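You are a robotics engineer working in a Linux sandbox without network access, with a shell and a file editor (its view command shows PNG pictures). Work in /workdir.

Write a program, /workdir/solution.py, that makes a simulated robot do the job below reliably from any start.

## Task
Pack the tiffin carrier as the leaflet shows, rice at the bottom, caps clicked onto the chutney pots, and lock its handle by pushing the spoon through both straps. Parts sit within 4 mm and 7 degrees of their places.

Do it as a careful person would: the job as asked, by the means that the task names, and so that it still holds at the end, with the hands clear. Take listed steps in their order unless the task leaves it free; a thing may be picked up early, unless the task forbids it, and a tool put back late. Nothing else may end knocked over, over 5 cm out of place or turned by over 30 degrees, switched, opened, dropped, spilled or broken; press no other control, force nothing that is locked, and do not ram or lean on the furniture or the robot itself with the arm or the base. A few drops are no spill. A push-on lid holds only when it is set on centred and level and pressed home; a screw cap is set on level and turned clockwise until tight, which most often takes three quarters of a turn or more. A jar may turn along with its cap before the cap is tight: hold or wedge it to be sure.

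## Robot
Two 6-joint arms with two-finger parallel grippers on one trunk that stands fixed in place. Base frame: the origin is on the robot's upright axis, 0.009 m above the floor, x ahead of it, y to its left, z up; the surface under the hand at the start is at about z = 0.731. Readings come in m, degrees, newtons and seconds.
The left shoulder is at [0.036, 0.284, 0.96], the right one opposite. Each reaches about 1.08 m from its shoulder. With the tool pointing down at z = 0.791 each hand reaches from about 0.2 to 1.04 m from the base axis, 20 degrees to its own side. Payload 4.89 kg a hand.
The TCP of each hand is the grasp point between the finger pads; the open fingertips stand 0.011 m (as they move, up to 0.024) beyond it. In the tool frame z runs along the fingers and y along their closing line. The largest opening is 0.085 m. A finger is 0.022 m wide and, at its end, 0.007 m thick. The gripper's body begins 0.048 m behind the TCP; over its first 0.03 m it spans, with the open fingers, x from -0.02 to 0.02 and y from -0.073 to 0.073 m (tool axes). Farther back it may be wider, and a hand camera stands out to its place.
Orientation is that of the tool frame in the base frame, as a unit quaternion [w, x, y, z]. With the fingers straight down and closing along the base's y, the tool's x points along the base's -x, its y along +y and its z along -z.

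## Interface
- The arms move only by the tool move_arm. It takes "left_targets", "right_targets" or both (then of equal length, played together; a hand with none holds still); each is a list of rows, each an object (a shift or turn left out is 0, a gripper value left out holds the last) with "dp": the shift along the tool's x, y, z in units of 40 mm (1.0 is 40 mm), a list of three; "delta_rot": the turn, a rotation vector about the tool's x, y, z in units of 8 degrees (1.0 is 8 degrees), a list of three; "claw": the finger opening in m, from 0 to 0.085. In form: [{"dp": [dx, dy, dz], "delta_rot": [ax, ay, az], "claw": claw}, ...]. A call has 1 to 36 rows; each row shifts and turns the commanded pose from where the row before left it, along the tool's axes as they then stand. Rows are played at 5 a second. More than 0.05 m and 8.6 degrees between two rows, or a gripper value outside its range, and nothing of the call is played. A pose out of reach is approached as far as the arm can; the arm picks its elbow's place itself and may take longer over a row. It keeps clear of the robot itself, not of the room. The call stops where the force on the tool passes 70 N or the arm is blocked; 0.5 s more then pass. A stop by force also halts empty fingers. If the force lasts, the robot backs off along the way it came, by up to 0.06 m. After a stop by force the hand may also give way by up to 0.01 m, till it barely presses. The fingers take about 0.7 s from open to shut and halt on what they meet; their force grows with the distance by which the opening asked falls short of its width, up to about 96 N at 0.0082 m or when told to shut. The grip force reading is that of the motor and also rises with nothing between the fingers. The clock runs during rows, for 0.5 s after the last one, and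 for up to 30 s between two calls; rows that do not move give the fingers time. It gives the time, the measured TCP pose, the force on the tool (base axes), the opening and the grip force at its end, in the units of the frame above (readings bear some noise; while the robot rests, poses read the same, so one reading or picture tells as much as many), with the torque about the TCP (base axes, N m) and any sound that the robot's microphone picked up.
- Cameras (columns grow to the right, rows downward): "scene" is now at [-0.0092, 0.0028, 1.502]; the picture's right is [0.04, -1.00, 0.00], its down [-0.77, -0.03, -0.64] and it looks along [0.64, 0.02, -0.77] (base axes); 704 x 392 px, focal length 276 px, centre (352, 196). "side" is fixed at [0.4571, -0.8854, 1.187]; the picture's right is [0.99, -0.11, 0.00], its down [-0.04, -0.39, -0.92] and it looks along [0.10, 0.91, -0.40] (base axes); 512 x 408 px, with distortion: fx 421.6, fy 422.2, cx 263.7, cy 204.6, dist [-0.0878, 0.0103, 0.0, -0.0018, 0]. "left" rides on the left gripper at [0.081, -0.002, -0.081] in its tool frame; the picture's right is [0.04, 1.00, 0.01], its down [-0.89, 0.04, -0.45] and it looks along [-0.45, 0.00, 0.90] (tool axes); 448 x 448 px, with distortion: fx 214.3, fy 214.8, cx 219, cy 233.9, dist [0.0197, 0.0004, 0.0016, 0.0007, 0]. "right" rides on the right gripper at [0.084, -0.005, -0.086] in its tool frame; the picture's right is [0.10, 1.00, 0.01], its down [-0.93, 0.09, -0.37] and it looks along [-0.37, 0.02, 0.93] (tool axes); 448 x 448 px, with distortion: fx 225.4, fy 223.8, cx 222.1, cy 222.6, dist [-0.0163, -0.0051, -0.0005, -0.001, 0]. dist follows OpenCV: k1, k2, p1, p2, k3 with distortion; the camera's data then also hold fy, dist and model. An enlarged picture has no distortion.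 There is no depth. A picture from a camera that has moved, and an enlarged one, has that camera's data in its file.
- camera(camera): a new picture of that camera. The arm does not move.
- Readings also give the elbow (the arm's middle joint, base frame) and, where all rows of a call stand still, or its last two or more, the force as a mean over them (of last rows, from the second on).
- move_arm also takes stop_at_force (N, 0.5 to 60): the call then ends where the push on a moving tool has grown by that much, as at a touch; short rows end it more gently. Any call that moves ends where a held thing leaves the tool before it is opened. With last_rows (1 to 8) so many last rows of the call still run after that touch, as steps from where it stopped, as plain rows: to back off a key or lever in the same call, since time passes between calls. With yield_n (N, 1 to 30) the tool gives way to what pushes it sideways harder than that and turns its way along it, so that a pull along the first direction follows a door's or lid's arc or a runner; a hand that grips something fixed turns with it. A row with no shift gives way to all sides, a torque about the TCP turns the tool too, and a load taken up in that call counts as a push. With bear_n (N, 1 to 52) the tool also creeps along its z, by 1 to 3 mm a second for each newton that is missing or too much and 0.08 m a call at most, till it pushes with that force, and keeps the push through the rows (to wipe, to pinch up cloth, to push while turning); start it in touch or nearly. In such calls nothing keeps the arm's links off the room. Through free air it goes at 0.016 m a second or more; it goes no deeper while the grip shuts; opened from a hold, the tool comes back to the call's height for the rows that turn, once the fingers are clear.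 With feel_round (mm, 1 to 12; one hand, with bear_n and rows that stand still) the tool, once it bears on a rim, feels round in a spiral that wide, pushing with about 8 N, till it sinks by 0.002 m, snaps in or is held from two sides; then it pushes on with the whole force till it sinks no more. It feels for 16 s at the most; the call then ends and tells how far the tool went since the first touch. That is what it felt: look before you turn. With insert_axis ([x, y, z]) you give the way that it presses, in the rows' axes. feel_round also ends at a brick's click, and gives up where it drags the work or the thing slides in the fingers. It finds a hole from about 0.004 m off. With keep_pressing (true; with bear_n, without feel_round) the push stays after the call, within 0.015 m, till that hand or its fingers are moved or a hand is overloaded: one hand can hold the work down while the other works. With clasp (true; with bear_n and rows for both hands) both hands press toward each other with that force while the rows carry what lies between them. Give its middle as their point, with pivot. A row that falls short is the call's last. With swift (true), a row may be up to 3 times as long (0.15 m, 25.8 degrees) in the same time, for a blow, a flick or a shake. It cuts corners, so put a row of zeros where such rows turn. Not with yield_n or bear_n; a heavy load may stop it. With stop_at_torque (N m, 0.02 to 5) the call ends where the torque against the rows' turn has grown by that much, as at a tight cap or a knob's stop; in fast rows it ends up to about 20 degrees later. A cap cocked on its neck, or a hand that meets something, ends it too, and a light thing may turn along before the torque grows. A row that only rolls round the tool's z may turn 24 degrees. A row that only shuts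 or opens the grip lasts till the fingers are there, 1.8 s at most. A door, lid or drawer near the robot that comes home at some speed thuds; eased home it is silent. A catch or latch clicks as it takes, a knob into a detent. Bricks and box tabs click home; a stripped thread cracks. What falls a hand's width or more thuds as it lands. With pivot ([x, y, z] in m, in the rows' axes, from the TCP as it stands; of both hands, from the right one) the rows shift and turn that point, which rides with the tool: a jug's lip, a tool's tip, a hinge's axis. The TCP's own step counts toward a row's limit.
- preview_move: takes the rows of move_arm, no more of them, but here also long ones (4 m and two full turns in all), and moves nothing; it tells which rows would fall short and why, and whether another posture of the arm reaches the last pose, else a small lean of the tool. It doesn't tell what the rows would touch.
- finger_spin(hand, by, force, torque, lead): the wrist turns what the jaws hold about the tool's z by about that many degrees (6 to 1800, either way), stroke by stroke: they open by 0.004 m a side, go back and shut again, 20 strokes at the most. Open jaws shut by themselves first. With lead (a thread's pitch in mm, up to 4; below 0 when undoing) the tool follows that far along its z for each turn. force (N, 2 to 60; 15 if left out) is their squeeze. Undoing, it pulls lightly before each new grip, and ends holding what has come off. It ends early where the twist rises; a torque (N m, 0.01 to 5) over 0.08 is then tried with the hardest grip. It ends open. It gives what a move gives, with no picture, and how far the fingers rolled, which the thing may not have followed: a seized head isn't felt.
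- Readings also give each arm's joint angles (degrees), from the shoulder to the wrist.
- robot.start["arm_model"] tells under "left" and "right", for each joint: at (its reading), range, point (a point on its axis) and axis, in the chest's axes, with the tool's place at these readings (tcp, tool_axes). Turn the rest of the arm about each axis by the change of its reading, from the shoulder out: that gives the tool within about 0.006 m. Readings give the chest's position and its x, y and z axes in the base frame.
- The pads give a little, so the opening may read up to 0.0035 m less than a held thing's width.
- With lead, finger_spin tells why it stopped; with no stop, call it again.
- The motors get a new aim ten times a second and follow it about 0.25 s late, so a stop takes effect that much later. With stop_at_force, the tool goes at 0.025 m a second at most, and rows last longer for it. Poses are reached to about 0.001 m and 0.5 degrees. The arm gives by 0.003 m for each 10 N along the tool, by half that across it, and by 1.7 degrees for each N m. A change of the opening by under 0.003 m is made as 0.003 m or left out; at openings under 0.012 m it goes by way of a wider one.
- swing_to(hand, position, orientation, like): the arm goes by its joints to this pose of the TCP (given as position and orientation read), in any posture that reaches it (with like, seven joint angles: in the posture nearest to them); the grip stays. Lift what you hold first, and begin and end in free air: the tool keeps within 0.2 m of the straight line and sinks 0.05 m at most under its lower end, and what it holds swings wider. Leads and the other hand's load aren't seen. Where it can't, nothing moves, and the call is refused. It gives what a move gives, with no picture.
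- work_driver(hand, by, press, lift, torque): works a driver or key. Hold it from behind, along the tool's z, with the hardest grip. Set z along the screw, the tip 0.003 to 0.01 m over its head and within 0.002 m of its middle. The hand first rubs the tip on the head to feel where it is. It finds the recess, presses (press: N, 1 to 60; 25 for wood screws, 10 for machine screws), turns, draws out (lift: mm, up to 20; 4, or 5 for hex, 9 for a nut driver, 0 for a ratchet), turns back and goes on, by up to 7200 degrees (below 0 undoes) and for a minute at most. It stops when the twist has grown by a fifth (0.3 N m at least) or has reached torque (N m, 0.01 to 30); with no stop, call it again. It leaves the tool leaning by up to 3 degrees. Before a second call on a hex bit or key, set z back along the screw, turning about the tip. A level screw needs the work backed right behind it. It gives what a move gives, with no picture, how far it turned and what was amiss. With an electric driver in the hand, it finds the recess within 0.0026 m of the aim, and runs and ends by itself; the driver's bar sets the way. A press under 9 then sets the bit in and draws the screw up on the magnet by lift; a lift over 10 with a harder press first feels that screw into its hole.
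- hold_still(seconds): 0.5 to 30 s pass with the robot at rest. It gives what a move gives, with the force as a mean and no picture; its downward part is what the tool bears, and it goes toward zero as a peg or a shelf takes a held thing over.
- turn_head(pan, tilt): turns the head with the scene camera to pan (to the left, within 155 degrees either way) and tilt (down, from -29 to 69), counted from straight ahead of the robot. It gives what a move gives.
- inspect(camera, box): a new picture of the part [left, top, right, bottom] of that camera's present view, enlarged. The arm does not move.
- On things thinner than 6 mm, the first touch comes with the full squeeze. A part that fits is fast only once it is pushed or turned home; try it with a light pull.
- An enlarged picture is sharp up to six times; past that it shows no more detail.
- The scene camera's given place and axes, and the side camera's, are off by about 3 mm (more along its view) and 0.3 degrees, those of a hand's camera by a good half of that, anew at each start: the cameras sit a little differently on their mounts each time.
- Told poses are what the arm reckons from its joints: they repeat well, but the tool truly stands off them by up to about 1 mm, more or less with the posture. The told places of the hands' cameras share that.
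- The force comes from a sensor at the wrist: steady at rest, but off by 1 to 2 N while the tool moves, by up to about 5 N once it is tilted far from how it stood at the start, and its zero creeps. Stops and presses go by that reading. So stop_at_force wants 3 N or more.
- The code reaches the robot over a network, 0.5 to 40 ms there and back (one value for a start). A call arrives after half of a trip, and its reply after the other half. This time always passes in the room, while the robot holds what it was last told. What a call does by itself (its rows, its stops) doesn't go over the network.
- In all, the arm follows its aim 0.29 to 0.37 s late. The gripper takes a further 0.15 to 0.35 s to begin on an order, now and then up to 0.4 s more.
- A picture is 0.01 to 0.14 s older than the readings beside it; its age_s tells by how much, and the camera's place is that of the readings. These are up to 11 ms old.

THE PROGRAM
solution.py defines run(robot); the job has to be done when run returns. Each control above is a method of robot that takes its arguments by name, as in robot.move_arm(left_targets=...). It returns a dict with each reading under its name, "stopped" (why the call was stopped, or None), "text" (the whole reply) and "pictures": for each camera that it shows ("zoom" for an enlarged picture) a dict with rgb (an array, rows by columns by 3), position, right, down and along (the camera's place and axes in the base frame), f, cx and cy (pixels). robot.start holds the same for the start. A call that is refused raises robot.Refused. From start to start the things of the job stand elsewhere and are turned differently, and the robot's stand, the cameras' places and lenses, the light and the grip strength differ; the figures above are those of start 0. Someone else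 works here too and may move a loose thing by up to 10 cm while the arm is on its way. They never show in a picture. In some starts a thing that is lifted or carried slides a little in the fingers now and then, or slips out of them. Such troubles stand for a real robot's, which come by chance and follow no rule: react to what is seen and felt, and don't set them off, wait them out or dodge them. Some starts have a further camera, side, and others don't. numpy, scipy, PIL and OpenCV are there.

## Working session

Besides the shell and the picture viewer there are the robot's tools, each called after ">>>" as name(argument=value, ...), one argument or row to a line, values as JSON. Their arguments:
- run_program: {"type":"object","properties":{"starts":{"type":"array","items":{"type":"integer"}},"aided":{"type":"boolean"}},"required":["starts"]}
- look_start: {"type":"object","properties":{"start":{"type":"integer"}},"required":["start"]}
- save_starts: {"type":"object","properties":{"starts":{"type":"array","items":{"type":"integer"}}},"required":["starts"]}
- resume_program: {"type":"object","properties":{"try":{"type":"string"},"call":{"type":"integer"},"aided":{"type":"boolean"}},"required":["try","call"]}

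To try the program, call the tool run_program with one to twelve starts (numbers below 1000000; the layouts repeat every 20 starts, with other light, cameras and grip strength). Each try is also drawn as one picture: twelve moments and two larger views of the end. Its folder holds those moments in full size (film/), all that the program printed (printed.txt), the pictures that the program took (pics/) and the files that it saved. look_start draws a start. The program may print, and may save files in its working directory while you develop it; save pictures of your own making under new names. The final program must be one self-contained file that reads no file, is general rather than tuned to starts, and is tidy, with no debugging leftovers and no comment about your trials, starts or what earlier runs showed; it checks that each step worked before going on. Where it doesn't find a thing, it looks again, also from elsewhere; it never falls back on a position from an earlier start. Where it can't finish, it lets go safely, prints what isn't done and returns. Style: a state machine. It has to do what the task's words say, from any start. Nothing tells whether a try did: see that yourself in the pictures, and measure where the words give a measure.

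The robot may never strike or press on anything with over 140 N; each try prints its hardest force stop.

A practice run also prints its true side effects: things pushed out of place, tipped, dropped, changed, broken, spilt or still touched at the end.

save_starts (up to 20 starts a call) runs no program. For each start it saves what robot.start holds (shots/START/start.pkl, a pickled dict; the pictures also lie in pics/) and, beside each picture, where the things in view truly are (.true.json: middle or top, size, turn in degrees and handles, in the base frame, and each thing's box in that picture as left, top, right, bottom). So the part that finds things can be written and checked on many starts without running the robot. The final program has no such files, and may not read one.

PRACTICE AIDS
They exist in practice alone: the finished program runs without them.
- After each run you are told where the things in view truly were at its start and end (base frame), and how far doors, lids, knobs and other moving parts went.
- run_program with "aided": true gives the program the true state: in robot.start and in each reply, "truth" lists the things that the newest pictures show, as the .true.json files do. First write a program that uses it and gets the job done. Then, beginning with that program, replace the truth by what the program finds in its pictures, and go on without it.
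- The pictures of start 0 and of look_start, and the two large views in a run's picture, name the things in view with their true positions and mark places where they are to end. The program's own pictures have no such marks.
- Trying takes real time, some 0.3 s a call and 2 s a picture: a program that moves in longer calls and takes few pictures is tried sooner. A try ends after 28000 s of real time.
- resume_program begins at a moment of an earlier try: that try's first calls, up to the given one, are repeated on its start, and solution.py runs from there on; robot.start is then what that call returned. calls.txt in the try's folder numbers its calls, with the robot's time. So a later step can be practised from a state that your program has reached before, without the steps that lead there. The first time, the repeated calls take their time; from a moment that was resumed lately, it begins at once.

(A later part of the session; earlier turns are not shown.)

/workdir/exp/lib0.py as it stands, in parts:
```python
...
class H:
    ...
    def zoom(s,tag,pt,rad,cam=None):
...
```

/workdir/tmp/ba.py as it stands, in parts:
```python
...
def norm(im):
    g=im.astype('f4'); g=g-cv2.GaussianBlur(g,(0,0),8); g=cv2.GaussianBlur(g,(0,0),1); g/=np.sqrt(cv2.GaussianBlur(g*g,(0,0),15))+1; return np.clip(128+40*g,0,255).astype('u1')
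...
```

View /workdir/runs/075_start311/film.png

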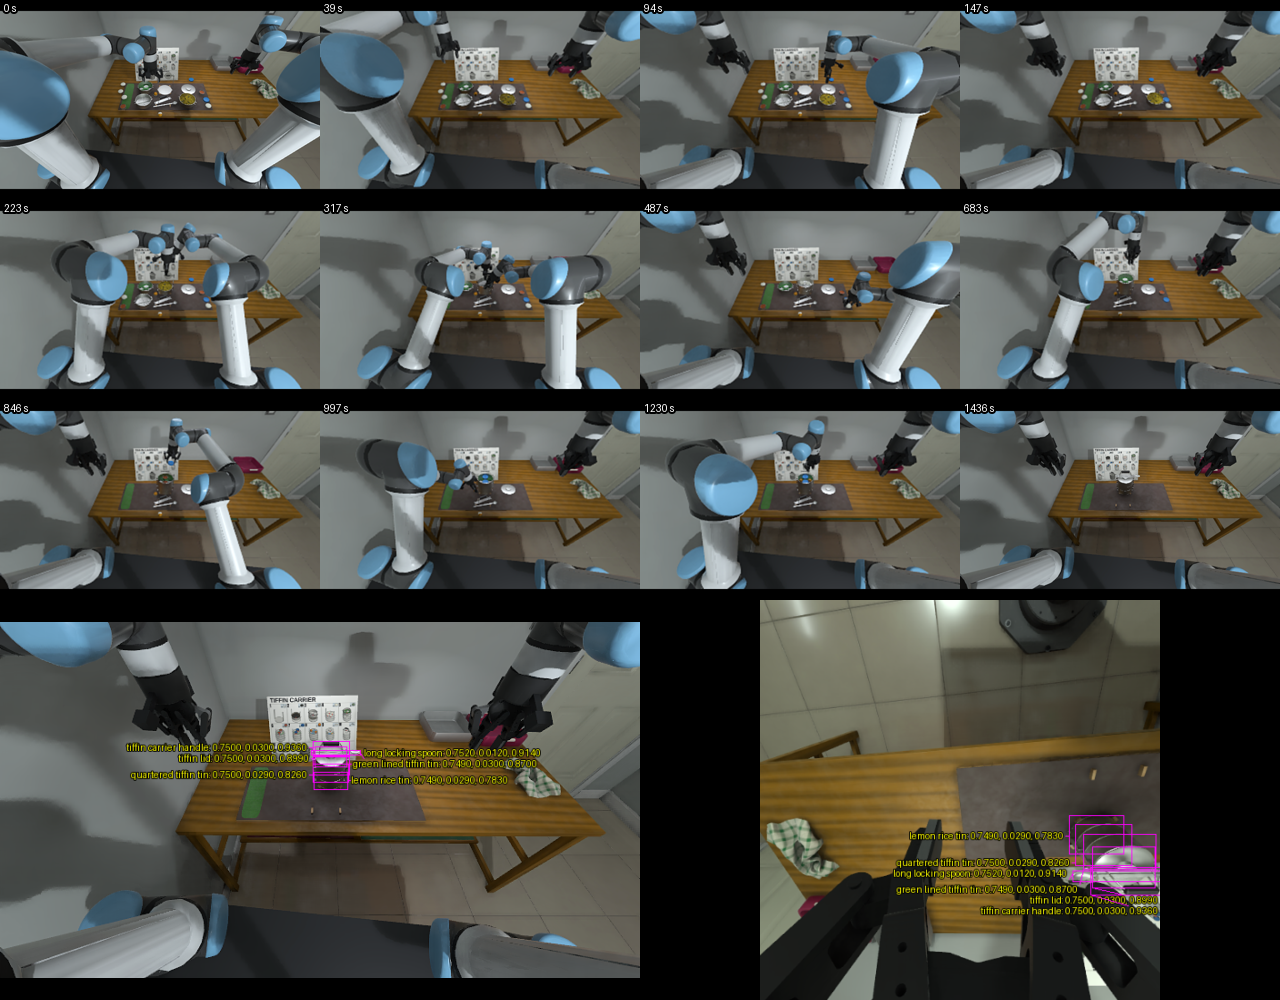

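>>> run_program(
  starts=[312,313,314,315,316,317,318,319,331,334,335,337],
)

```text
start 312: the program ran to its end; ended at 1305 s after 676 calls; force stops 0; side effects: none; picture: runs/076_start312/film.png
truly, at the start (base frame, m): lemon rice tin middle [0.503, -0.169, 0.78], turned -46.0 degrees; quartered tiffin tin middle [0.661, 0.253, 0.78], turned -80.0 degrees; green lined tiffin tin middle [0.467, 0.246, 0.78], turned -10.0 degrees; small idli middle [0.601, 0.444, 0.758], turned -95.0 degrees; small idli middle [0.57, 0.378, 0.767], turned 21.0 degrees; small idli middle [0.382, 0.394, 0.762], turned 56.0 degrees; small idli middle [0.671, 0.415, 0.767], turned -115.0 degrees; chutney pot middle [0.456, -0.313, 0.77], turned -92.0 degrees; laddu middle [0.562, 0.161, 0.772], turned 59.0 degrees; chutney pot middle [0.665, -0.322, 0.77], turned -110.0 degrees; laddu middle [0.561, -0.087, 0.772], turned -175.0 degrees; tiffin lid middle [0.664, -0.184, 0.765], turned 86.0 degrees; tiffin carrier handle middle [0.528, 0.025, 0.784], turned 105.0 degrees; long locking spoon middle [0.448, 0.027, 0.769], turned -94.0 degrees; blue pot cap middle [0.539, -0.294, 0.762], turned -7.0 degrees; blue pot cap middle [0.823, -0.208, 0.75], turned 148.0 degrees
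truly, at the end (base frame, m): lemon rice tin middle [0.645, 0.038, 0.784], turned -87.0 degrees; quartered tiffin tin middle [0.645, 0.037, 0.829], turned -87.0 degrees; green lined tiffin tin middle [0.644, 0.037, 0.873], turned -87.0 degrees; small idli middle [0.617, 0.008, 0.82], turned 39.0 degrees; small idli middle [0.672, 0.012, 0.82], turned -83.0 degrees; small idli middle [0.616, 0.063, 0.82], turned -30.0 degrees; small idli middle [0.671, 0.065, 0.82], turned 146.0 degrees; chutney pot middle [0.677, 0.04, 0.867], turned -133.0 degrees; laddu middle [0.642, 0.078, 0.87], turned 64.0 degrees; chutney pot middle [0.611, 0.037, 0.867], turned -47.0 degrees; laddu middle [0.646, -0.004, 0.87], turned -24.0 degrees; tiffin lid middle [0.644, 0.037, 0.903], turned 105.0 degrees; tiffin carrier handle middle [0.645, 0.037, 0.941], turned -87.0 degrees; long locking spoon middle [0.646, 0.018, 0.918], turned -87.0 degrees; blue pot cap middle [0.611, 0.037, 0.881], turned 41.0 degrees; blue pot cap middle [0.677, 0.04, 0.881], turned -134.0 degrees
idli 4: it doesn't sit right
The tiffin carrier is packed and locked.

start 313: the program ran to its end; ended at 1219 s after 662 calls; force stops 0; side effects: none; picture: runs/076_start313/film.png
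truly, at the start (base frame, m): lemon rice tin middle [0.476, -0.242, 0.772], turned 23.0 degrees; quartered tiffin tin middle [0.689, 0.145, 0.772], turned -45.0 degrees; green lined tiffin tin middle [0.526, 0.121, 0.772], turned 6.0 degrees; small idli middle [0.462, 0.323, 0.754], turned -170.0 degrees; small idli middle [0.427, -0.356, 0.759], turned -58.0 degrees; small idli middle [0.712, 0.276, 0.759], turned 158.0 degrees; small idli middle [0.622, -0.401, 0.759], turned -95.0 degrees; chutney pot middle [0.563, 0.279, 0.762], turned 102.0 degrees; laddu middle [0.588, 0.014, 0.764], turned 168.0 degrees; chutney pot middle [0.647, 0.264, 0.762], turned -19.0 degrees; laddu middle [0.394, -0.072, 0.753], turned -47.0 degrees; tiffin lid middle [0.626, -0.281, 0.757], turned 0.0 degrees; tiffin carrier handle middle [0.522, -0.067, 0.776], turned 84.0 degrees; long locking spoon middle [0.447, -0.061, 0.761], turned -98.0 degrees; blue pot cap middle [0.491, -0.412, 0.754], turned 99.0 degrees; blue pot cap middle [0.774, -0.375, 0.743], turned 122.0 degrees
truly, at the end (base frame, m): lemon rice tin middle [0.634, -0.076, 0.775], turned 84.0 degrees; quartered tiffin tin middle [0.633, -0.076, 0.818], turned -96.0 degrees; green lined tiffin tin middle [0.632, -0.077, 0.86], turned -96.0 degrees; small idli middle [0.606, -0.098, 0.809], turned -6.0 degrees; small idli middle [0.654, -0.101, 0.809], turned 57.0 degrees; small idli middle [0.609, -0.047, 0.809], turned -116.0 degrees; small idli middle [0.662, -0.052, 0.809], turned 94.0 degrees; chutney pot middle [0.602, -0.074, 0.855], turned 142.0 degrees; laddu middle [0.637, -0.04, 0.857], turned -50.0 degrees; chutney pot middle [0.663, -0.08, 0.855], turned 95.0 degrees; laddu middle [0.629, -0.114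, 0.857], turned 38.0 degrees; tiffin lid middle [0.633, -0.077, 0.888], turned 24.0 degrees; tiffin carrier handle middle [0.632, -0.077, 0.925], turned 84.0 degrees; long locking spoon middle [0.631, -0.096, 0.903], turned -95.0 degrees; blue pot cap middle [0.602, -0.074, 0.867], turned 78.0 degrees; blue pot cap middle [0.663, -0.08, 0.867], turned 177.0 degrees
The tiffin carrier is packed and locked.

start 314: the program ran to its end; ended at 1295 s after 661 calls; force stops 0; side effects: none; picture: runs/076_start314/film.png
truly, at the start (base frame, m): lemon rice tin middle [0.76, 0.164, 0.776], turned -164.0 degrees; quartered tiffin tin middle [0.532, -0.257, 0.776], turned 9.0 degrees; green lined tiffin tin middle [0.558, 0.177, 0.776], turned -41.0 degrees; small idli middle [0.515, 0.279, 0.762], turned -79.0 degrees; small idli middle [0.642, -0.407, 0.762], turned -31.0 degrees; small idli middle [0.459, -0.363, 0.762], turned 65.0 degrees; small idli middle [0.633, 0.377, 0.757], turned 123.0 degrees; chutney pot middle [0.82, 0.265, 0.765], turned -111.0 degrees; laddu middle [0.667, 0.048, 0.768], turned 74.0 degrees; chutney pot middle [0.652, 0.275, 0.765], turned 46.0 degrees; laddu middle [0.634, -0.155, 0.768], turned 29.0 degrees; tiffin lid middle [0.704, -0.265, 0.76], turned 54.0 degrees; tiffin carrier handle middle [0.582, -0.046, 0.78], turned 95.0 degrees; long locking spoon middle [0.522, -0.022, 0.765], turned -84.0 degrees; blue pot cap middle [0.56, -0.383, 0.757], turned 58.0 degrees; blue pot cap middle [0.833, -0.334, 0.745], turned -119.0 degrees
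truly, at the end (base frame, m): lemon rice tin middle [0.714, -0.042, 0.78], turned -98.0 degrees; quartered tiffin tin middle [0.714, -0.043, 0.825], turned 82.0 degrees; green lined tiffin tin middle [0.713, -0.042, 0.871], turned -97.0 degrees; small idli middle [0.691, -0.011, 0.816], turned -45.0 degrees; small idli middle [0.739, -0.074, 0.816], turned -83.0 degrees; small idli middle [0.745, -0.019, 0.816], turned 149.0 degrees; small idli middle [0.683, -0.065, 0.816], turned -144.0 degrees; chutney pot middle [0.745, -0.046, 0.865], turned 2.0 degrees; laddu middle [0.708, -0.083, 0.867], turned 38.0 degrees; chutney pot middle [0.678, -0.038, 0.865], turned -66.0 degrees; laddu middle [0.719, 0.0, 0.867], turned 6.0 degrees; tiffin lid middle [0.714, -0.041, 0.901], turned 62.0 degrees; tiffin carrier handle middle [0.713, -0.041, 0.94], turned -97.0 degrees; long locking spoon middle [0.711, -0.059, 0.916], turned -97.0 degrees; blue pot cap middle [0.678, -0.038, 0.879], turned 111.0 degrees; blue pot cap middle [0.745, -0.046, 0.879], turned -97.0 degrees
The tiffin carrier is packed and locked.

start 315: the program ran to its end; ended at 1271 s after 667 calls; force stops 0; side effects: none; picture: runs/076_start315/film.png
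truly, at the start (base frame, m): lemon rice tin middle [0.712, 0.121, 0.776], turned 134.0 degrees; quartered tiffin tin middle [0.535, 0.107, 0.776], turned -93.0 degrees; green lined tiffin tin middle [0.494, -0.28, 0.776], turned 88.0 degrees; small idli middle [0.661, 0.315, 0.754], turned 1.0 degrees; small idli middle [0.719, 0.232, 0.763], turned 10.0 degrees; small idli middle [0.754, 0.278, 0.763], turned 105.0 degrees; small idli middle [0.829, 0.256, 0.757], turned -138.0 degrees; chutney pot middle [0.446, -0.417, 0.765], turned -25.0 degrees; laddu middle [0.633, 0.04, 0.768], turned 147.0 degrees; chutney pot middle [0.597, -0.431, 0.765], turned 122.0 degrees; laddu middle [0.596, -0.21, 0.768], turned 15.0 degrees; tiffin lid middle [0.692, -0.305, 0.761], turned 71.0 degrees; tiffin carrier handle middle [0.536, -0.087, 0.78], turned 84.0 degrees; long locking spoon middle [0.494, -0.079, 0.765], turned -96.0 degrees; blue pot cap middle [0.533, -0.447, 0.757], turned 152.0 degrees; blue pot cap middle [0.727, -0.418, 0.757], turned 161.0 degrees
truly, at the end (base frame, m): lemon rice tin middle [0.684, -0.096, 0.779], turned 83.0 degrees; quartered tiffin tin middle [0.685, -0.095, 0.824], turned -97.0 degrees; green lined tiffin tin middle [0.684, -0.096, 0.868], turned 84.0 degrees; small idli middle [0.663, -0.064, 0.815], turned 92.0 degrees; small idli middle [0.715, -0.072, 0.815], turned 18.0 degrees; small idli middle [0.709, -0.124, 0.815], turned -157.0 degrees; small idli middle [0.654, -0.12, 0.815], turned 99.0 degrees; chutney pot middle [0.717, -0.101, 0.863], turned 58.0 degrees; laddu middle [0.679, -0.136, 0.865], turned 139.0 degrees; chutney pot middle [0.651, -0.093, 0.863], turned -155.0 degrees; laddu middle [0.689, -0.056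, 0.865], turned 86.0 degrees; tiffin lid middle [0.683, -0.097, 0.898], turned 95.0 degrees; tiffin carrier handle middle [0.684, -0.096, 0.936], turned 83.0 degrees; long locking spoon middle [0.681, -0.114, 0.913], turned -97.0 degrees; blue pot cap middle [0.651, -0.093, 0.876], turned 176.0 degrees; blue pot cap middle [0.717, -0.101, 0.876], turned -175.0 degrees
idli 4: it doesn't sit right
The tiffin carrier is packed and locked.

start 316: the program ran to its end; ended at 1270 s after 675 calls; force stops 0; side effects: none; picture: runs/076_start316/film.png
truly, at the start (base frame, m): lemon rice tin middle [0.598, 0.154, 0.782], turned 96.0 degrees; quartered tiffin tin middle [0.454, 0.175, 0.782], turned -102.0 degrees; green lined tiffin tin middle [0.407, -0.196, 0.782], turned -152.0 degrees; small idli middle [0.369, 0.387, 0.759], turned 87.0 degrees; small idli middle [0.545, -0.321, 0.77], turned -139.0 degrees; small idli middle [0.499, 0.387, 0.759], turned 19.0 degrees; small idli middle [0.712, 0.34, 0.759], turned 28.0 degrees; chutney pot middle [0.365, -0.348, 0.772], turned 152.0 degrees; laddu middle [0.498, 0.083, 0.775], turned -101.0 degrees; chutney pot middle [0.565, 0.296, 0.772], turned -98.0 degrees; laddu middle [0.51, -0.104, 0.775], turned -49.0 degrees; tiffin lid middle [0.557, -0.219, 0.768], turned -2.0 degrees; tiffin carrier handle middle [0.441, -0.017, 0.786], turned 87.0 degrees; long locking spoon middle [0.386, -0.01, 0.772], turned -83.0 degrees; blue pot cap middle [0.44, -0.32, 0.765], turned 109.0 degrees; blue pot cap middle [0.696, -0.451, 0.753], turned 55.0 degrees
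truly, at the end (base frame, m): lemon rice tin middle [0.569, -0.019, 0.786], turned 87.0 degrees; quartered tiffin tin middle [0.57, -0.018, 0.829], turned -93.0 degrees; green lined tiffin tin middle [0.57, -0.019, 0.871], turned -94.0 degrees; small idli middle [0.544, 0.007, 0.82], turned 98.0 degrees; small idli middle [0.592, -0.044, 0.82], turned 110.0 degrees; small idli middle [0.597, 0.006, 0.82], turned -14.0 degrees; small idli middle [0.541, -0.043, 0.82], turned -112.0 degrees; chutney pot middle [0.601, -0.022, 0.866], turned -77.0 degrees; laddu middle [0.573, 0.018, 0.868], turned 31.0 degrees; chutney pot middle [0.538, -0.017, 0.866], turned 137.0 degrees; laddu middle [0.567, -0.057, 0.868], turned -23.0 degrees; tiffin lid middle [0.57, -0.019, 0.9], turned 9.0 degrees; tiffin carrier handle middle [0.57, -0.019, 0.936], turned 87.0 degrees; long locking spoon middle [0.57, -0.035, 0.914], turned -94.0 degrees; blue pot cap middle [0.538, -0.017, 0.878], turned 105.0 degrees; blue pot cap middle [0.601, -0.022, 0.878], turned 66.0 degrees
laddu 1: it was set aside for a better grip
lid: it has moved
The tiffin carrier is packed and locked.

start 317: the simulator could not run this start; take another

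start 318: the program ran to its end; ended at 1464 s after 761 calls; force stops 0; side effects: none; picture: runs/076_start318/film.png
truly, at the start (base frame, m): lemon rice tin middle [0.596, 0.262, 0.768], turned -23.0 degrees; quartered tiffin tin middle [0.423, -0.158, 0.768], turned 80.0 degrees; green lined tiffin tin middle [0.418, 0.198, 0.768], turned -70.0 degrees; small idli middle [0.345, 0.428, 0.744], turned -22.0 degrees; small idli middle [0.443, 0.439, 0.744], turned -11.0 degrees; small idli middle [0.397, -0.306, 0.755], turned 29.0 degrees; small idli middle [0.643, 0.409, 0.75], turned -96.0 degrees; chutney pot middle [0.5, 0.385, 0.758], turned -115.0 degrees; laddu middle [0.333, 0.003, 0.749], turned 96.0 degrees; chutney pot middle [0.57, -0.254, 0.758], turned -21.0 degrees; laddu middle [0.567, 0.175, 0.76], turned -76.0 degrees; tiffin lid middle [0.599, -0.16, 0.754], turned -42.0 degrees; tiffin carrier handle middle [0.461, 0.015, 0.772], turned 104.0 degrees; long locking spoon middle [0.391, 0.032, 0.758], turned -72.0 degrees; blue pot cap middle [0.478, -0.296, 0.75], turned -172.0 degrees; blue pot cap middle [0.659, -0.295, 0.75], turned 56.0 degrees
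truly, at the end (base frame, m): lemon rice tin middle [0.569, 0.048, 0.772], turned -88.0 degrees; quartered tiffin tin middle [0.568, 0.049, 0.814], turned 92.0 degrees; green lined tiffin tin middle [0.569, 0.048, 0.857], turned -88.0 degrees; small idli middle [0.541, 0.073, 0.806], turned -153.0 degrees; small idli middle [0.595, 0.076, 0.806], turned -52.0 degrees; small idli middle [0.593, 0.026, 0.806], turned 34.0 degrees; small idli middle [0.543, 0.021, 0.806], turned -63.0 degrees; chutney pot middle [0.536, 0.048, 0.851], turned 146.0 degrees; laddu middle [0.569, 0.009, 0.853], turned -171.0 degrees; chutney pot middle [0.6, 0.048, 0.851], turned 27.0 degrees; laddu middle [0.567, 0.088, 0.853], turned 105.0 degrees; tiffin lid middle [0.569, 0.048, 0.885], turned -25.0 degrees; tiffin carrier handle middle [0.569, 0.047, 0.921], turned 92.0 degrees; long locking spoon middle [0.569, 0.029, 0.899], turned -88.0 degrees; blue pot cap middle [0.536, 0.048, 0.864], turned 175.0 degrees; blue pot cap middle [0.6, 0.048, 0.864], turned -2.0 degrees
quartered tin: it has turned in the fingers
quartered tin: it was set aside for a better grip
idli 3: it doesn't sit right
idli 4: it doesn't sit right
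pot 2: it slipped
The tiffin carrier is packed and locked.

start 319: the program ran to its end; ended at 1411 s after 717 calls; force stops 0; side effects: none; picture: runs/076_start319/film.png
truly, at the start (base frame, m): lemon rice tin middle [0.506, -0.144, 0.783], turned 83.0 degrees; quartered tiffin tin middle [0.447, 0.266, 0.783], turned 52.0 degrees; green lined tiffin tin middle [0.615, 0.315, 0.783], turned 147.0 degrees; small idli middle [0.372, 0.368, 0.77], turned -151.0 degrees; small idli middle [0.45, -0.285, 0.77], turned 121.0 degrees; small idli middle [0.438, 0.475, 0.763], turned -142.0 degrees; small idli middle [0.667, 0.42, 0.77], turned -80.0 degrees; chutney pot middle [0.555, 0.405, 0.773], turned 78.0 degrees; laddu middle [0.538, 0.183, 0.776], turned -35.0 degrees; chutney pot middle [0.636, -0.263, 0.773], turned -4.0 degrees; laddu middle [0.565, -0.04, 0.776], turned 152.0 degrees; tiffin lid middle [0.669, -0.122, 0.768], turned 80.0 degrees; tiffin carrier handle middle [0.515, 0.054, 0.788], turned 102.0 degrees; long locking spoon middle [0.436, 0.057, 0.77], turned 119.0 degrees; blue pot cap middle [0.531, -0.286, 0.765], turned 161.0 degrees; blue pot cap middle [0.728, -0.215, 0.765], turned -21.0 degrees
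truly, at the end (base frame, m): lemon rice tin middle [0.628, 0.086, 0.787], turned 96.0 degrees; quartered tiffin tin middle [0.63, 0.088, 0.832], turned 96.0 degrees; green lined tiffin tin middle [0.629, 0.086, 0.877], turned 96.0 degrees; small idli middle [0.659, 0.066, 0.823], turned -113.0 degrees; small idli middle [0.652, 0.12, 0.823], turned 35.0 degrees; small idli middle [0.607, 0.059, 0.823], turned 13.0 degrees; small idli middle [0.599, 0.112, 0.823], turned 17.0 degrees; chutney pot middle [0.595, 0.081, 0.871], turned -36.0 degrees; laddu middle [0.624, 0.126, 0.874], turned 46.0 degrees; chutney pot middle [0.661, 0.089, 0.871], turned 78.0 degrees; laddu middle [0.634, 0.045, 0.874], turned -51.0 degrees; tiffin lid middle [0.63, 0.086, 0.907], turned 102.0 degrees; tiffin carrier handle middle [0.629, 0.085, 0.945], turned 96.0 degrees; long locking spoon middle [0.631, 0.068, 0.922], turned -85.0 degrees; blue pot cap middle [0.595, 0.081, 0.885], turned -162.0 degrees; blue pot cap middle [0.661, 0.089, 0.885], turned 16.0 degrees
idli 2: it doesn't sit right
idli 2: it doesn't sit right
The tiffin carrier is packed and locked.

start 331: the program ran to its end; ended at 1352 s after 682 calls; force stops 0; side effects: none; picture: runs/076_start331/film.png
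truly, at the start (base frame, m): lemon rice tin middle [0.619, -0.161, 0.779], turned 62.0 degrees; quartered tiffin tin middle [0.577, 0.194, 0.779], turned -65.0 degrees; green lined tiffin tin middle [0.739, 0.205, 0.779], turned -87.0 degrees; small idli middle [0.592, -0.334, 0.766], turned -52.0 degrees; small idli middle [0.794, 0.44, 0.755], turned -72.0 degrees; small idli middle [0.694, 0.431, 0.755], turned -113.0 degrees; small idli middle [0.618, 0.371, 0.766], turned 149.0 degrees; chutney pot middle [0.51, 0.345, 0.769], turned 40.0 degrees; laddu middle [0.677, 0.106, 0.771], turned -110.0 degrees; chutney pot middle [0.727, -0.297, 0.769], turned -11.0 degrees; laddu middle [0.478, 0.047, 0.76], turned 89.0 degrees; tiffin lid middle [0.778, -0.187, 0.764], turned -101.0 degrees; tiffin carrier handle middle [0.617, 0.037, 0.783], turned -60.0 degrees; long locking spoon middle [0.566, 0.013, 0.768], turned -72.0 degrees; blue pot cap middle [0.659, -0.329, 0.761], turned -85.0 degrees; blue pot cap middle [0.929, -0.228, 0.749], turned -84.0 degrees
truly, at the end (base frame, m): lemon rice tin middle [0.752, 0.03, 0.783], turned 96.0 degrees; quartered tiffin tin middle [0.752, 0.031, 0.826], turned -84.0 degrees; green lined tiffin tin middle [0.751, 0.03, 0.87], turned -84.0 degrees; small idli middle [0.775, 0.06, 0.818], turned 175.0 degrees; small idli middle [0.728, 0.001, 0.818], turned -115.0 degrees; small idli middle [0.722, 0.054, 0.818], turned -61.0 degrees; small idli middle [0.779, 0.009, 0.818], turned -143.0 degrees; chutney pot middle [0.783, 0.032, 0.864], turned 179.0 degrees; laddu middle [0.748, 0.069, 0.867], turned 34.0 degrees; chutney pot middle [0.719, 0.025, 0.864], turned 69.0 degrees; laddu middle [0.756, -0.011, 0.867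], turned 69.0 degrees; tiffin lid middle [0.752, 0.029, 0.899], turned -80.0 degrees; tiffin carrier handle middle [0.752, 0.03, 0.936], turned -84.0 degrees; long locking spoon middle [0.754, 0.012, 0.914], turned -85.0 degrees; blue pot cap middle [0.719, 0.025, 0.877], turned -49.0 degrees; blue pot cap middle [0.783, 0.032, 0.877], turned -108.0 degrees
laddu 2: it was set aside for a better grip
The tiffin carrier is packed and locked.

start 334: the program ran to its end; ended at 1219 s after 648 calls; force stops 0; side effects: none; picture: runs/076_start334/film.png
truly, at the start (base frame, m): lemon rice tin middle [0.76, 0.164, 0.776], turned -164.0 degrees; quartered tiffin tin middle [0.532, -0.257, 0.776], turned 9.0 degrees; green lined tiffin tin middle [0.558, 0.177, 0.776], turned -41.0 degrees; small idli middle [0.515, 0.279, 0.762], turned -79.0 degrees; small idli middle [0.642, -0.407, 0.762], turned -31.0 degrees; small idli middle [0.459, -0.363, 0.762], turned 65.0 degrees; small idli middle [0.633, 0.377, 0.757], turned 123.0 degrees; chutney pot middle [0.82, 0.265, 0.765], turned -111.0 degrees; laddu middle [0.667, 0.048, 0.768], turned 74.0 degrees; chutney pot middle [0.652, 0.275, 0.765], turned 46.0 degrees; laddu middle [0.634, -0.155, 0.768], turned 29.0 degrees; tiffin lid middle [0.704, -0.265, 0.76], turned 54.0 degrees; tiffin carrier handle middle [0.582, -0.046, 0.78], turned 95.0 degrees; long locking spoon middle [0.522, -0.022, 0.765], turned -84.0 degrees; blue pot cap middle [0.56, -0.383, 0.757], turned 58.0 degrees; blue pot cap middle [0.833, -0.334, 0.745], turned -119.0 degrees
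truly, at the end (base frame, m): lemon rice tin middle [0.713, -0.041, 0.78], turned -94.0 degrees; quartered tiffin tin middle [0.712, -0.041, 0.825], turned 86.0 degrees; green lined tiffin tin middle [0.713, -0.041, 0.871], turned -95.0 degrees; small idli middle [0.741, -0.014, 0.816], turned -130.0 degrees; small idli middle [0.739, -0.071, 0.816], turned -5.0 degrees; small idli middle [0.688, -0.011, 0.816], turned 30.0 degrees; small idli middle [0.684, -0.064, 0.816], turned -103.0 degrees; chutney pot middle [0.679, -0.04, 0.865], turned 125.0 degrees; laddu middle [0.716, 0.0, 0.867], turned -140.0 degrees; chutney pot middle [0.747, -0.044, 0.865], turned 117.0 degrees; laddu middle [0.708, -0.083, 0.867], turned -64.0 degrees; tiffin lid middle [0.712, -0.042, 0.901], turned 65.0 degrees; tiffin carrier handle middle [0.712, -0.042, 0.94], turned -95.0 degrees; long locking spoon middle [0.709, -0.061, 0.916], turned -95.0 degrees; blue pot cap middle [0.747, -0.044, 0.879], turned 53.0 degrees; blue pot cap middle [0.679, -0.04, 0.879], turned -94.0 degrees
The tiffin carrier is packed and locked.

start 335: the program ran to its end; ended at 1256 s after 650 calls; force stops 0; side effects: none; picture: runs/076_start335/film.png
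truly, at the start (base frame, m): lemon rice tin middle [0.712, 0.121, 0.776], turned 134.0 degrees; quartered tiffin tin middle [0.535, 0.107, 0.776], turned -93.0 degrees; green lined tiffin tin middle [0.494, -0.28, 0.776], turned 88.0 degrees; small idli middle [0.662, 0.32, 0.751], turned 4.0 degrees; small idli middle [0.719, 0.232, 0.763], turned 10.0 degrees; small idli middle [0.754, 0.278, 0.763], turned 105.0 degrees; small idli middle [0.845, 0.254, 0.751], turned -141.0 degrees; chutney pot middle [0.446, -0.417, 0.765], turned -25.0 degrees; laddu middle [0.633, 0.04, 0.768], turned 147.0 degrees; chutney pot middle [0.597, -0.431, 0.765], turned 122.0 degrees; laddu middle [0.596, -0.21, 0.768], turned 15.0 degrees; tiffin lid middle [0.692, -0.305, 0.761], turned 71.0 degrees; tiffin carrier handle middle [0.536, -0.087, 0.78], turned 84.0 degrees; long locking spoon middle [0.494, -0.079, 0.765], turned -96.0 degrees; blue pot cap middle [0.533, -0.447, 0.757], turned 152.0 degrees; blue pot cap middle [0.727, -0.418, 0.757], turned 161.0 degrees
truly, at the end (base frame, m): lemon rice tin middle [0.685, -0.096, 0.779], turned 84.0 degrees; quartered tiffin tin middle [0.686, -0.098, 0.824], turned -96.0 degrees; green lined tiffin tin middle [0.686, -0.098, 0.868], turned 84.0 degrees; small idli middle [0.661, -0.068, 0.815], turned 44.0 degrees; small idli middle [0.708, -0.125, 0.815], turned 91.0 degrees; small idli middle [0.716, -0.074, 0.815], turned 116.0 degrees; small idli middle [0.655, -0.121, 0.815], turned -102.0 degrees; chutney pot middle [0.718, -0.102, 0.863], turned 43.0 degrees; laddu middle [0.69, -0.058, 0.865], turned 155.0 degrees; chutney pot middle [0.652, -0.094, 0.863], turned -170.0 degrees; laddu middle [0.682, -0.137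, 0.865], turned -98.0 degrees; tiffin lid middle [0.686, -0.097, 0.898], turned 95.0 degrees; tiffin carrier handle middle [0.685, -0.096, 0.936], turned 84.0 degrees; long locking spoon middle [0.683, -0.115, 0.913], turned -96.0 degrees; blue pot cap middle [0.652, -0.094, 0.876], turned 161.0 degrees; blue pot cap middle [0.718, -0.102, 0.876], turned -176.0 degrees
The tiffin carrier is packed and locked.

start 337: the program ran to its end; ended at 1572 s after 783 calls; force stops 0; side effects: none; picture: runs/076_start337/film.png
truly, at the start (base frame, m): lemon rice tin middle [0.562, -0.203, 0.78], turned -103.0 degrees; quartered tiffin tin middle [0.551, 0.199, 0.78], turned 7.0 degrees; green lined tiffin tin middle [0.736, 0.215, 0.78], turned 95.0 degrees; small idli middle [0.493, 0.316, 0.767], turned -94.0 degrees; small idli middle [0.594, 0.379, 0.767], turned -137.0 degrees; small idli middle [0.679, 0.32, 0.767], turned -89.0 degrees; small idli middle [0.516, -0.333, 0.767], turned 24.0 degrees; chutney pot middle [0.779, 0.32, 0.77], turned -81.0 degrees; laddu middle [0.558, 0.338, 0.773], turned -107.0 degrees; chutney pot middle [0.699, -0.328, 0.77], turned 146.0 degrees; laddu middle [0.453, -0.054, 0.76], turned -86.0 degrees; tiffin lid middle [0.727, -0.227, 0.765], turned 155.0 degrees; tiffin carrier handle middle [0.596, 0.025, 0.785], turned -99.0 degrees; long locking spoon middle [0.531, -0.009, 0.77], turned -79.0 degrees; blue pot cap middle [0.614, -0.316, 0.762], turned 39.0 degrees; blue pot cap middle [0.874, -0.318, 0.75], turned -103.0 degrees
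truly, at the end (base frame, m): lemon rice tin middle [0.723, -0.002, 0.784], turned -89.0 degrees; quartered tiffin tin middle [0.723, -0.002, 0.83], turned 91.0 degrees; green lined tiffin tin middle [0.724, -0.001, 0.875], turned 91.0 degrees; small idli middle [0.695, 0.026, 0.821], turned -2.0 degrees; small idli middle [0.696, -0.03, 0.821], turned -123.0 degrees; small idli middle [0.748, 0.026, 0.821], turned 171.0 degrees; small idli middle [0.751, -0.027, 0.821], turned 159.0 degrees; chutney pot middle [0.691, -0.002, 0.869], turned -169.0 degrees; laddu middle [0.722, 0.04, 0.872], turned -91.0 degrees; chutney pot middle [0.758, -0.001, 0.869], turned 73.0 degrees; laddu middle [0.724, -0.043, 0.872], turned 37.0 degrees; tiffin lid middle [0.723, -0.001, 0.905], turned 171.0 degrees; tiffin carrier handle middle [0.724, 0.0, 0.944], turned -89.0 degrees; long locking spoon middle [0.723, -0.02, 0.921], turned -89.0 degrees; blue pot cap middle [0.691, -0.002, 0.883], turned 115.0 degrees; blue pot cap middle [0.758, -0.001, 0.883], turned -131.0 degrees
quartered tin: it has moved
laddu 2: it was set aside for a better grip
spoon: it doesn't sit right
The tiffin carrier is packed and locked.
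```

```bash
cd /workdir
python - <<'E'
import numpy as np
# start: scale, rice, quartered(+yaw), green(+yaw), idlis, pots, laddus, lid, handle(+yaw), spoon
D={
312:(1.037,(645,38),(645,37,-87),(644,37,-87),[(617,8),(672,12),(616,63),(671,65)],[(677,40),(611,37)],[(642,78),(646,-4)],(644,37),(645,37,-87),(646,18)),
313:(.99,(634,-76),(633,-76,-96),(632,-77,-96),[(606,-98),(654,-101),(609,-47),(662,-52)],[(602,-74),(663,-80)],[(637,-40),(629,-114)],(633,-77),(632,-77,84),(631,-96)),
314:(1.058,(714,-42),(714,-43,82),(713,-42,-97),[(691,-11),(739,-74),(745,-19),(683,-65)],[(745,-46),(678,-38)],[(708,-83),(719,0)],(714,-41),(713,-41,-97),(711,-59)),
315:(1.035,(684,-96),(685,-95,-97),(684,-96,84),[(663,-64),(715,-72),(709,-124),(654,-120)],[(717,-101),(651,-93)],[(679,-136),(689,-56)],(683,-97),(684,-96,83),(681,-114)),
316:(.99,(569,-19),(570,-18,-93),(570,-19,-94),[(544,7),(592,-44),(597,6),(541,-43)],[(601,-22),(538,-17)],[(573,18),(567,-57)],(570,-19),(570,-19,87),(570,-35)),
318:(.99,(569,48),(568,49,92),(569,48,-88),[(541,73),(595,76),(593,26),(543,21)],[(536,48),(600,48)],[(569,9),(567,88)],(569,48),(569,47,92),(569,29)),
319:(1.046,(628,86),(630,88,96),(629,86,96),[(659,66),(652,120),(607,59),(599,112)],[(595,81),(661,89)],[(624,126),(634,45)],(630,86),(629,85,96),(631,68)),
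331:(1.012,(752,30),(752,31,-84),(751,30,-84),[(775,60),(728,1),(722,54),(779,9)],[(783,32),(719,25)],[(748,69),(756,-11)],(752,29),(752,30,-84),(754,12)),
334:(1.058,(713,-41),(712,-41,86),(713,-41,-95),[(741,-14),(739,-71),(688,-11),(684,-64)],[(679,-40),(747,-44)],[(716,0),(708,-83)],(712,-42),(712,-42,-95),(709,-61)),
335:(1.035,(685,-96),(686,-98,-96),(686,-98,84),[(661,-68),(708,-125),(716,-74),(655,-121)],[(718,-102),(652,-94)],[(690,-58),(682,-137)],(686,-97),(685,-96,84),(683,-115)),
337:(1.058,(723,-2),(723,-2,91),(724,-1,91),[(695,26),(696,-30),(748,26),(751,-27)],[(691,-2),(758,-1)],[(722,40),(724,-43)],(723,-1),(724,0,-89),(723,-20)),
}
def off(ps,base,r,angles):
    seats=[np.array(base[:2])+r*np.array([np.cos(np.radians(base[2]+a)),np.sin(np.radians(base[2]+a))]) for a in angles]
    return max(min(np.linalg.norm(np.array(p)-s) for s in seats) for p in ps)
for k,(s,rice,q,g,i,p,l,lid,h,sp) in D.items():
    print(k,'stack %.1f idli %.1f pot %.1f laddu %.1f spoon %.1f'%(off([rice,q[:2],g[:2],lid],h,0,[0]),off(i,q,36.5*s,(45,135,225,315)),off(p,g,31.5*s,(90,270)),off(l,g,38.7*s,(0,180)),off([sp],h,17*s,(0,180))))
E
cmp solution.py tmp/solution073.py && echo unchanged
grep -c "slipped" runs/07[3-6]_*/printed.txt | grep -v ":0"; grep -L "packed and locked" runs/07[3-6]_*/printed.txt; grep -h "met something" runs/07[3-6]_*/printed.txt
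grep -nE "truth|open\(|pickle|TODO|debug|import (os|sys|time)" solution.py; awk 'length>120' solution.py | wc -l; python -m py_compile solution.py && echo compiles
python - <<'E'
import glob,cv2,numpy as np
fs=sorted(glob.glob('/workdir/runs/076_start337/pics/*zoom.png'),key=lambda f:int(f.split('/')[-1].split('_')[0]))
cv2.imwrite('/workdir/tmp/a.png',np.hstack([cv2.resize(cv2.imread(f),(440,440)) for f in fs[-2:]]))
E
```

```text
312 stack 1.0 idli 2.8 pot 1.8 laddu 0.9 spoon 1.4
313 stack 2.2 idli 3.5 pot 1.0 laddu 1.5 spoon 2.4
314 stack 2.2 idli 1.8 pot 1.9 laddu 1.7 spoon 0.2
315 stack 1.4 idli 2.1 pot 1.7 laddu 0.8 spoon 1.0
316 stack 1.0 idli 2.6 pot 0.9 laddu 1.3 spoon 1.2
318 stack 2.2 idli 2.4 pot 2.1 laddu 1.8 spoon 1.3
319 stack 3.2 idli 3.1 pot 2.0 laddu 1.1 spoon 0.7
331 stack 1.0 idli 2.1 pot 1.7 laddu 2.2 spoon 0.9
334 stack 1.4 idli 2.6 pot 2.1 laddu 1.9 spoon 1.8
335 stack 2.2 idli 3.0 pot 1.7 laddu 0.9 spoon 1.5
337 stack 2.2 idli 1.8 pot 0.9 laddu 1.3 spoon 2.4
unchanged
runs/073_start266/printed.txt:1
runs/074_start275/printed.txt:1
runs/074_start278/printed.txt:1
runs/074_start292/printed.txt:1
runs/075_start306/printed.txt:1
runs/076_start318/printed.txt:1
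runs/074_start275/printed.txt
rice tin: the fingers met something
0
compiles
```

View /workdir/runs/076_start337/film.png

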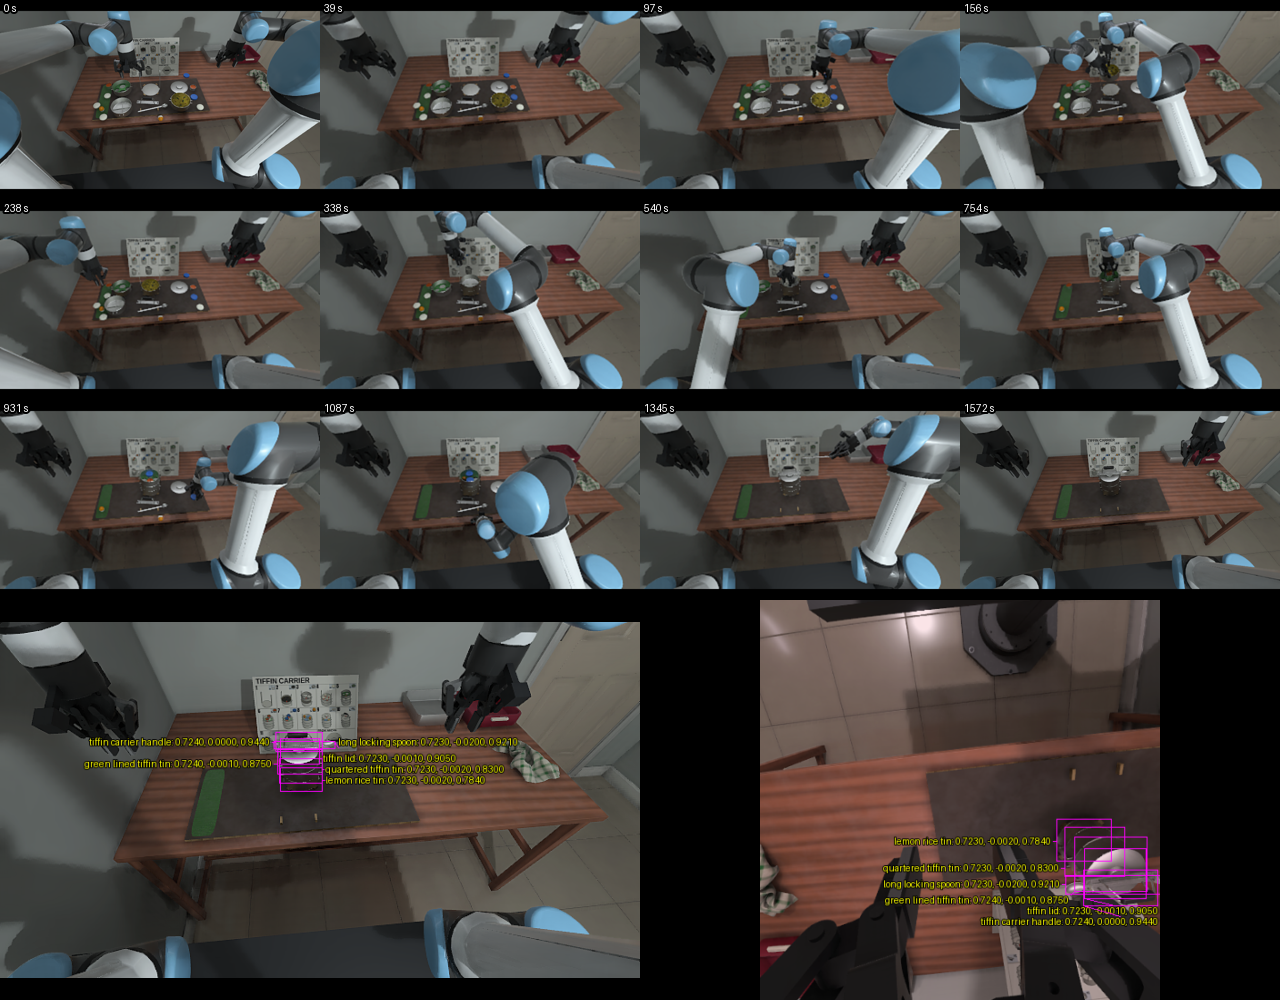

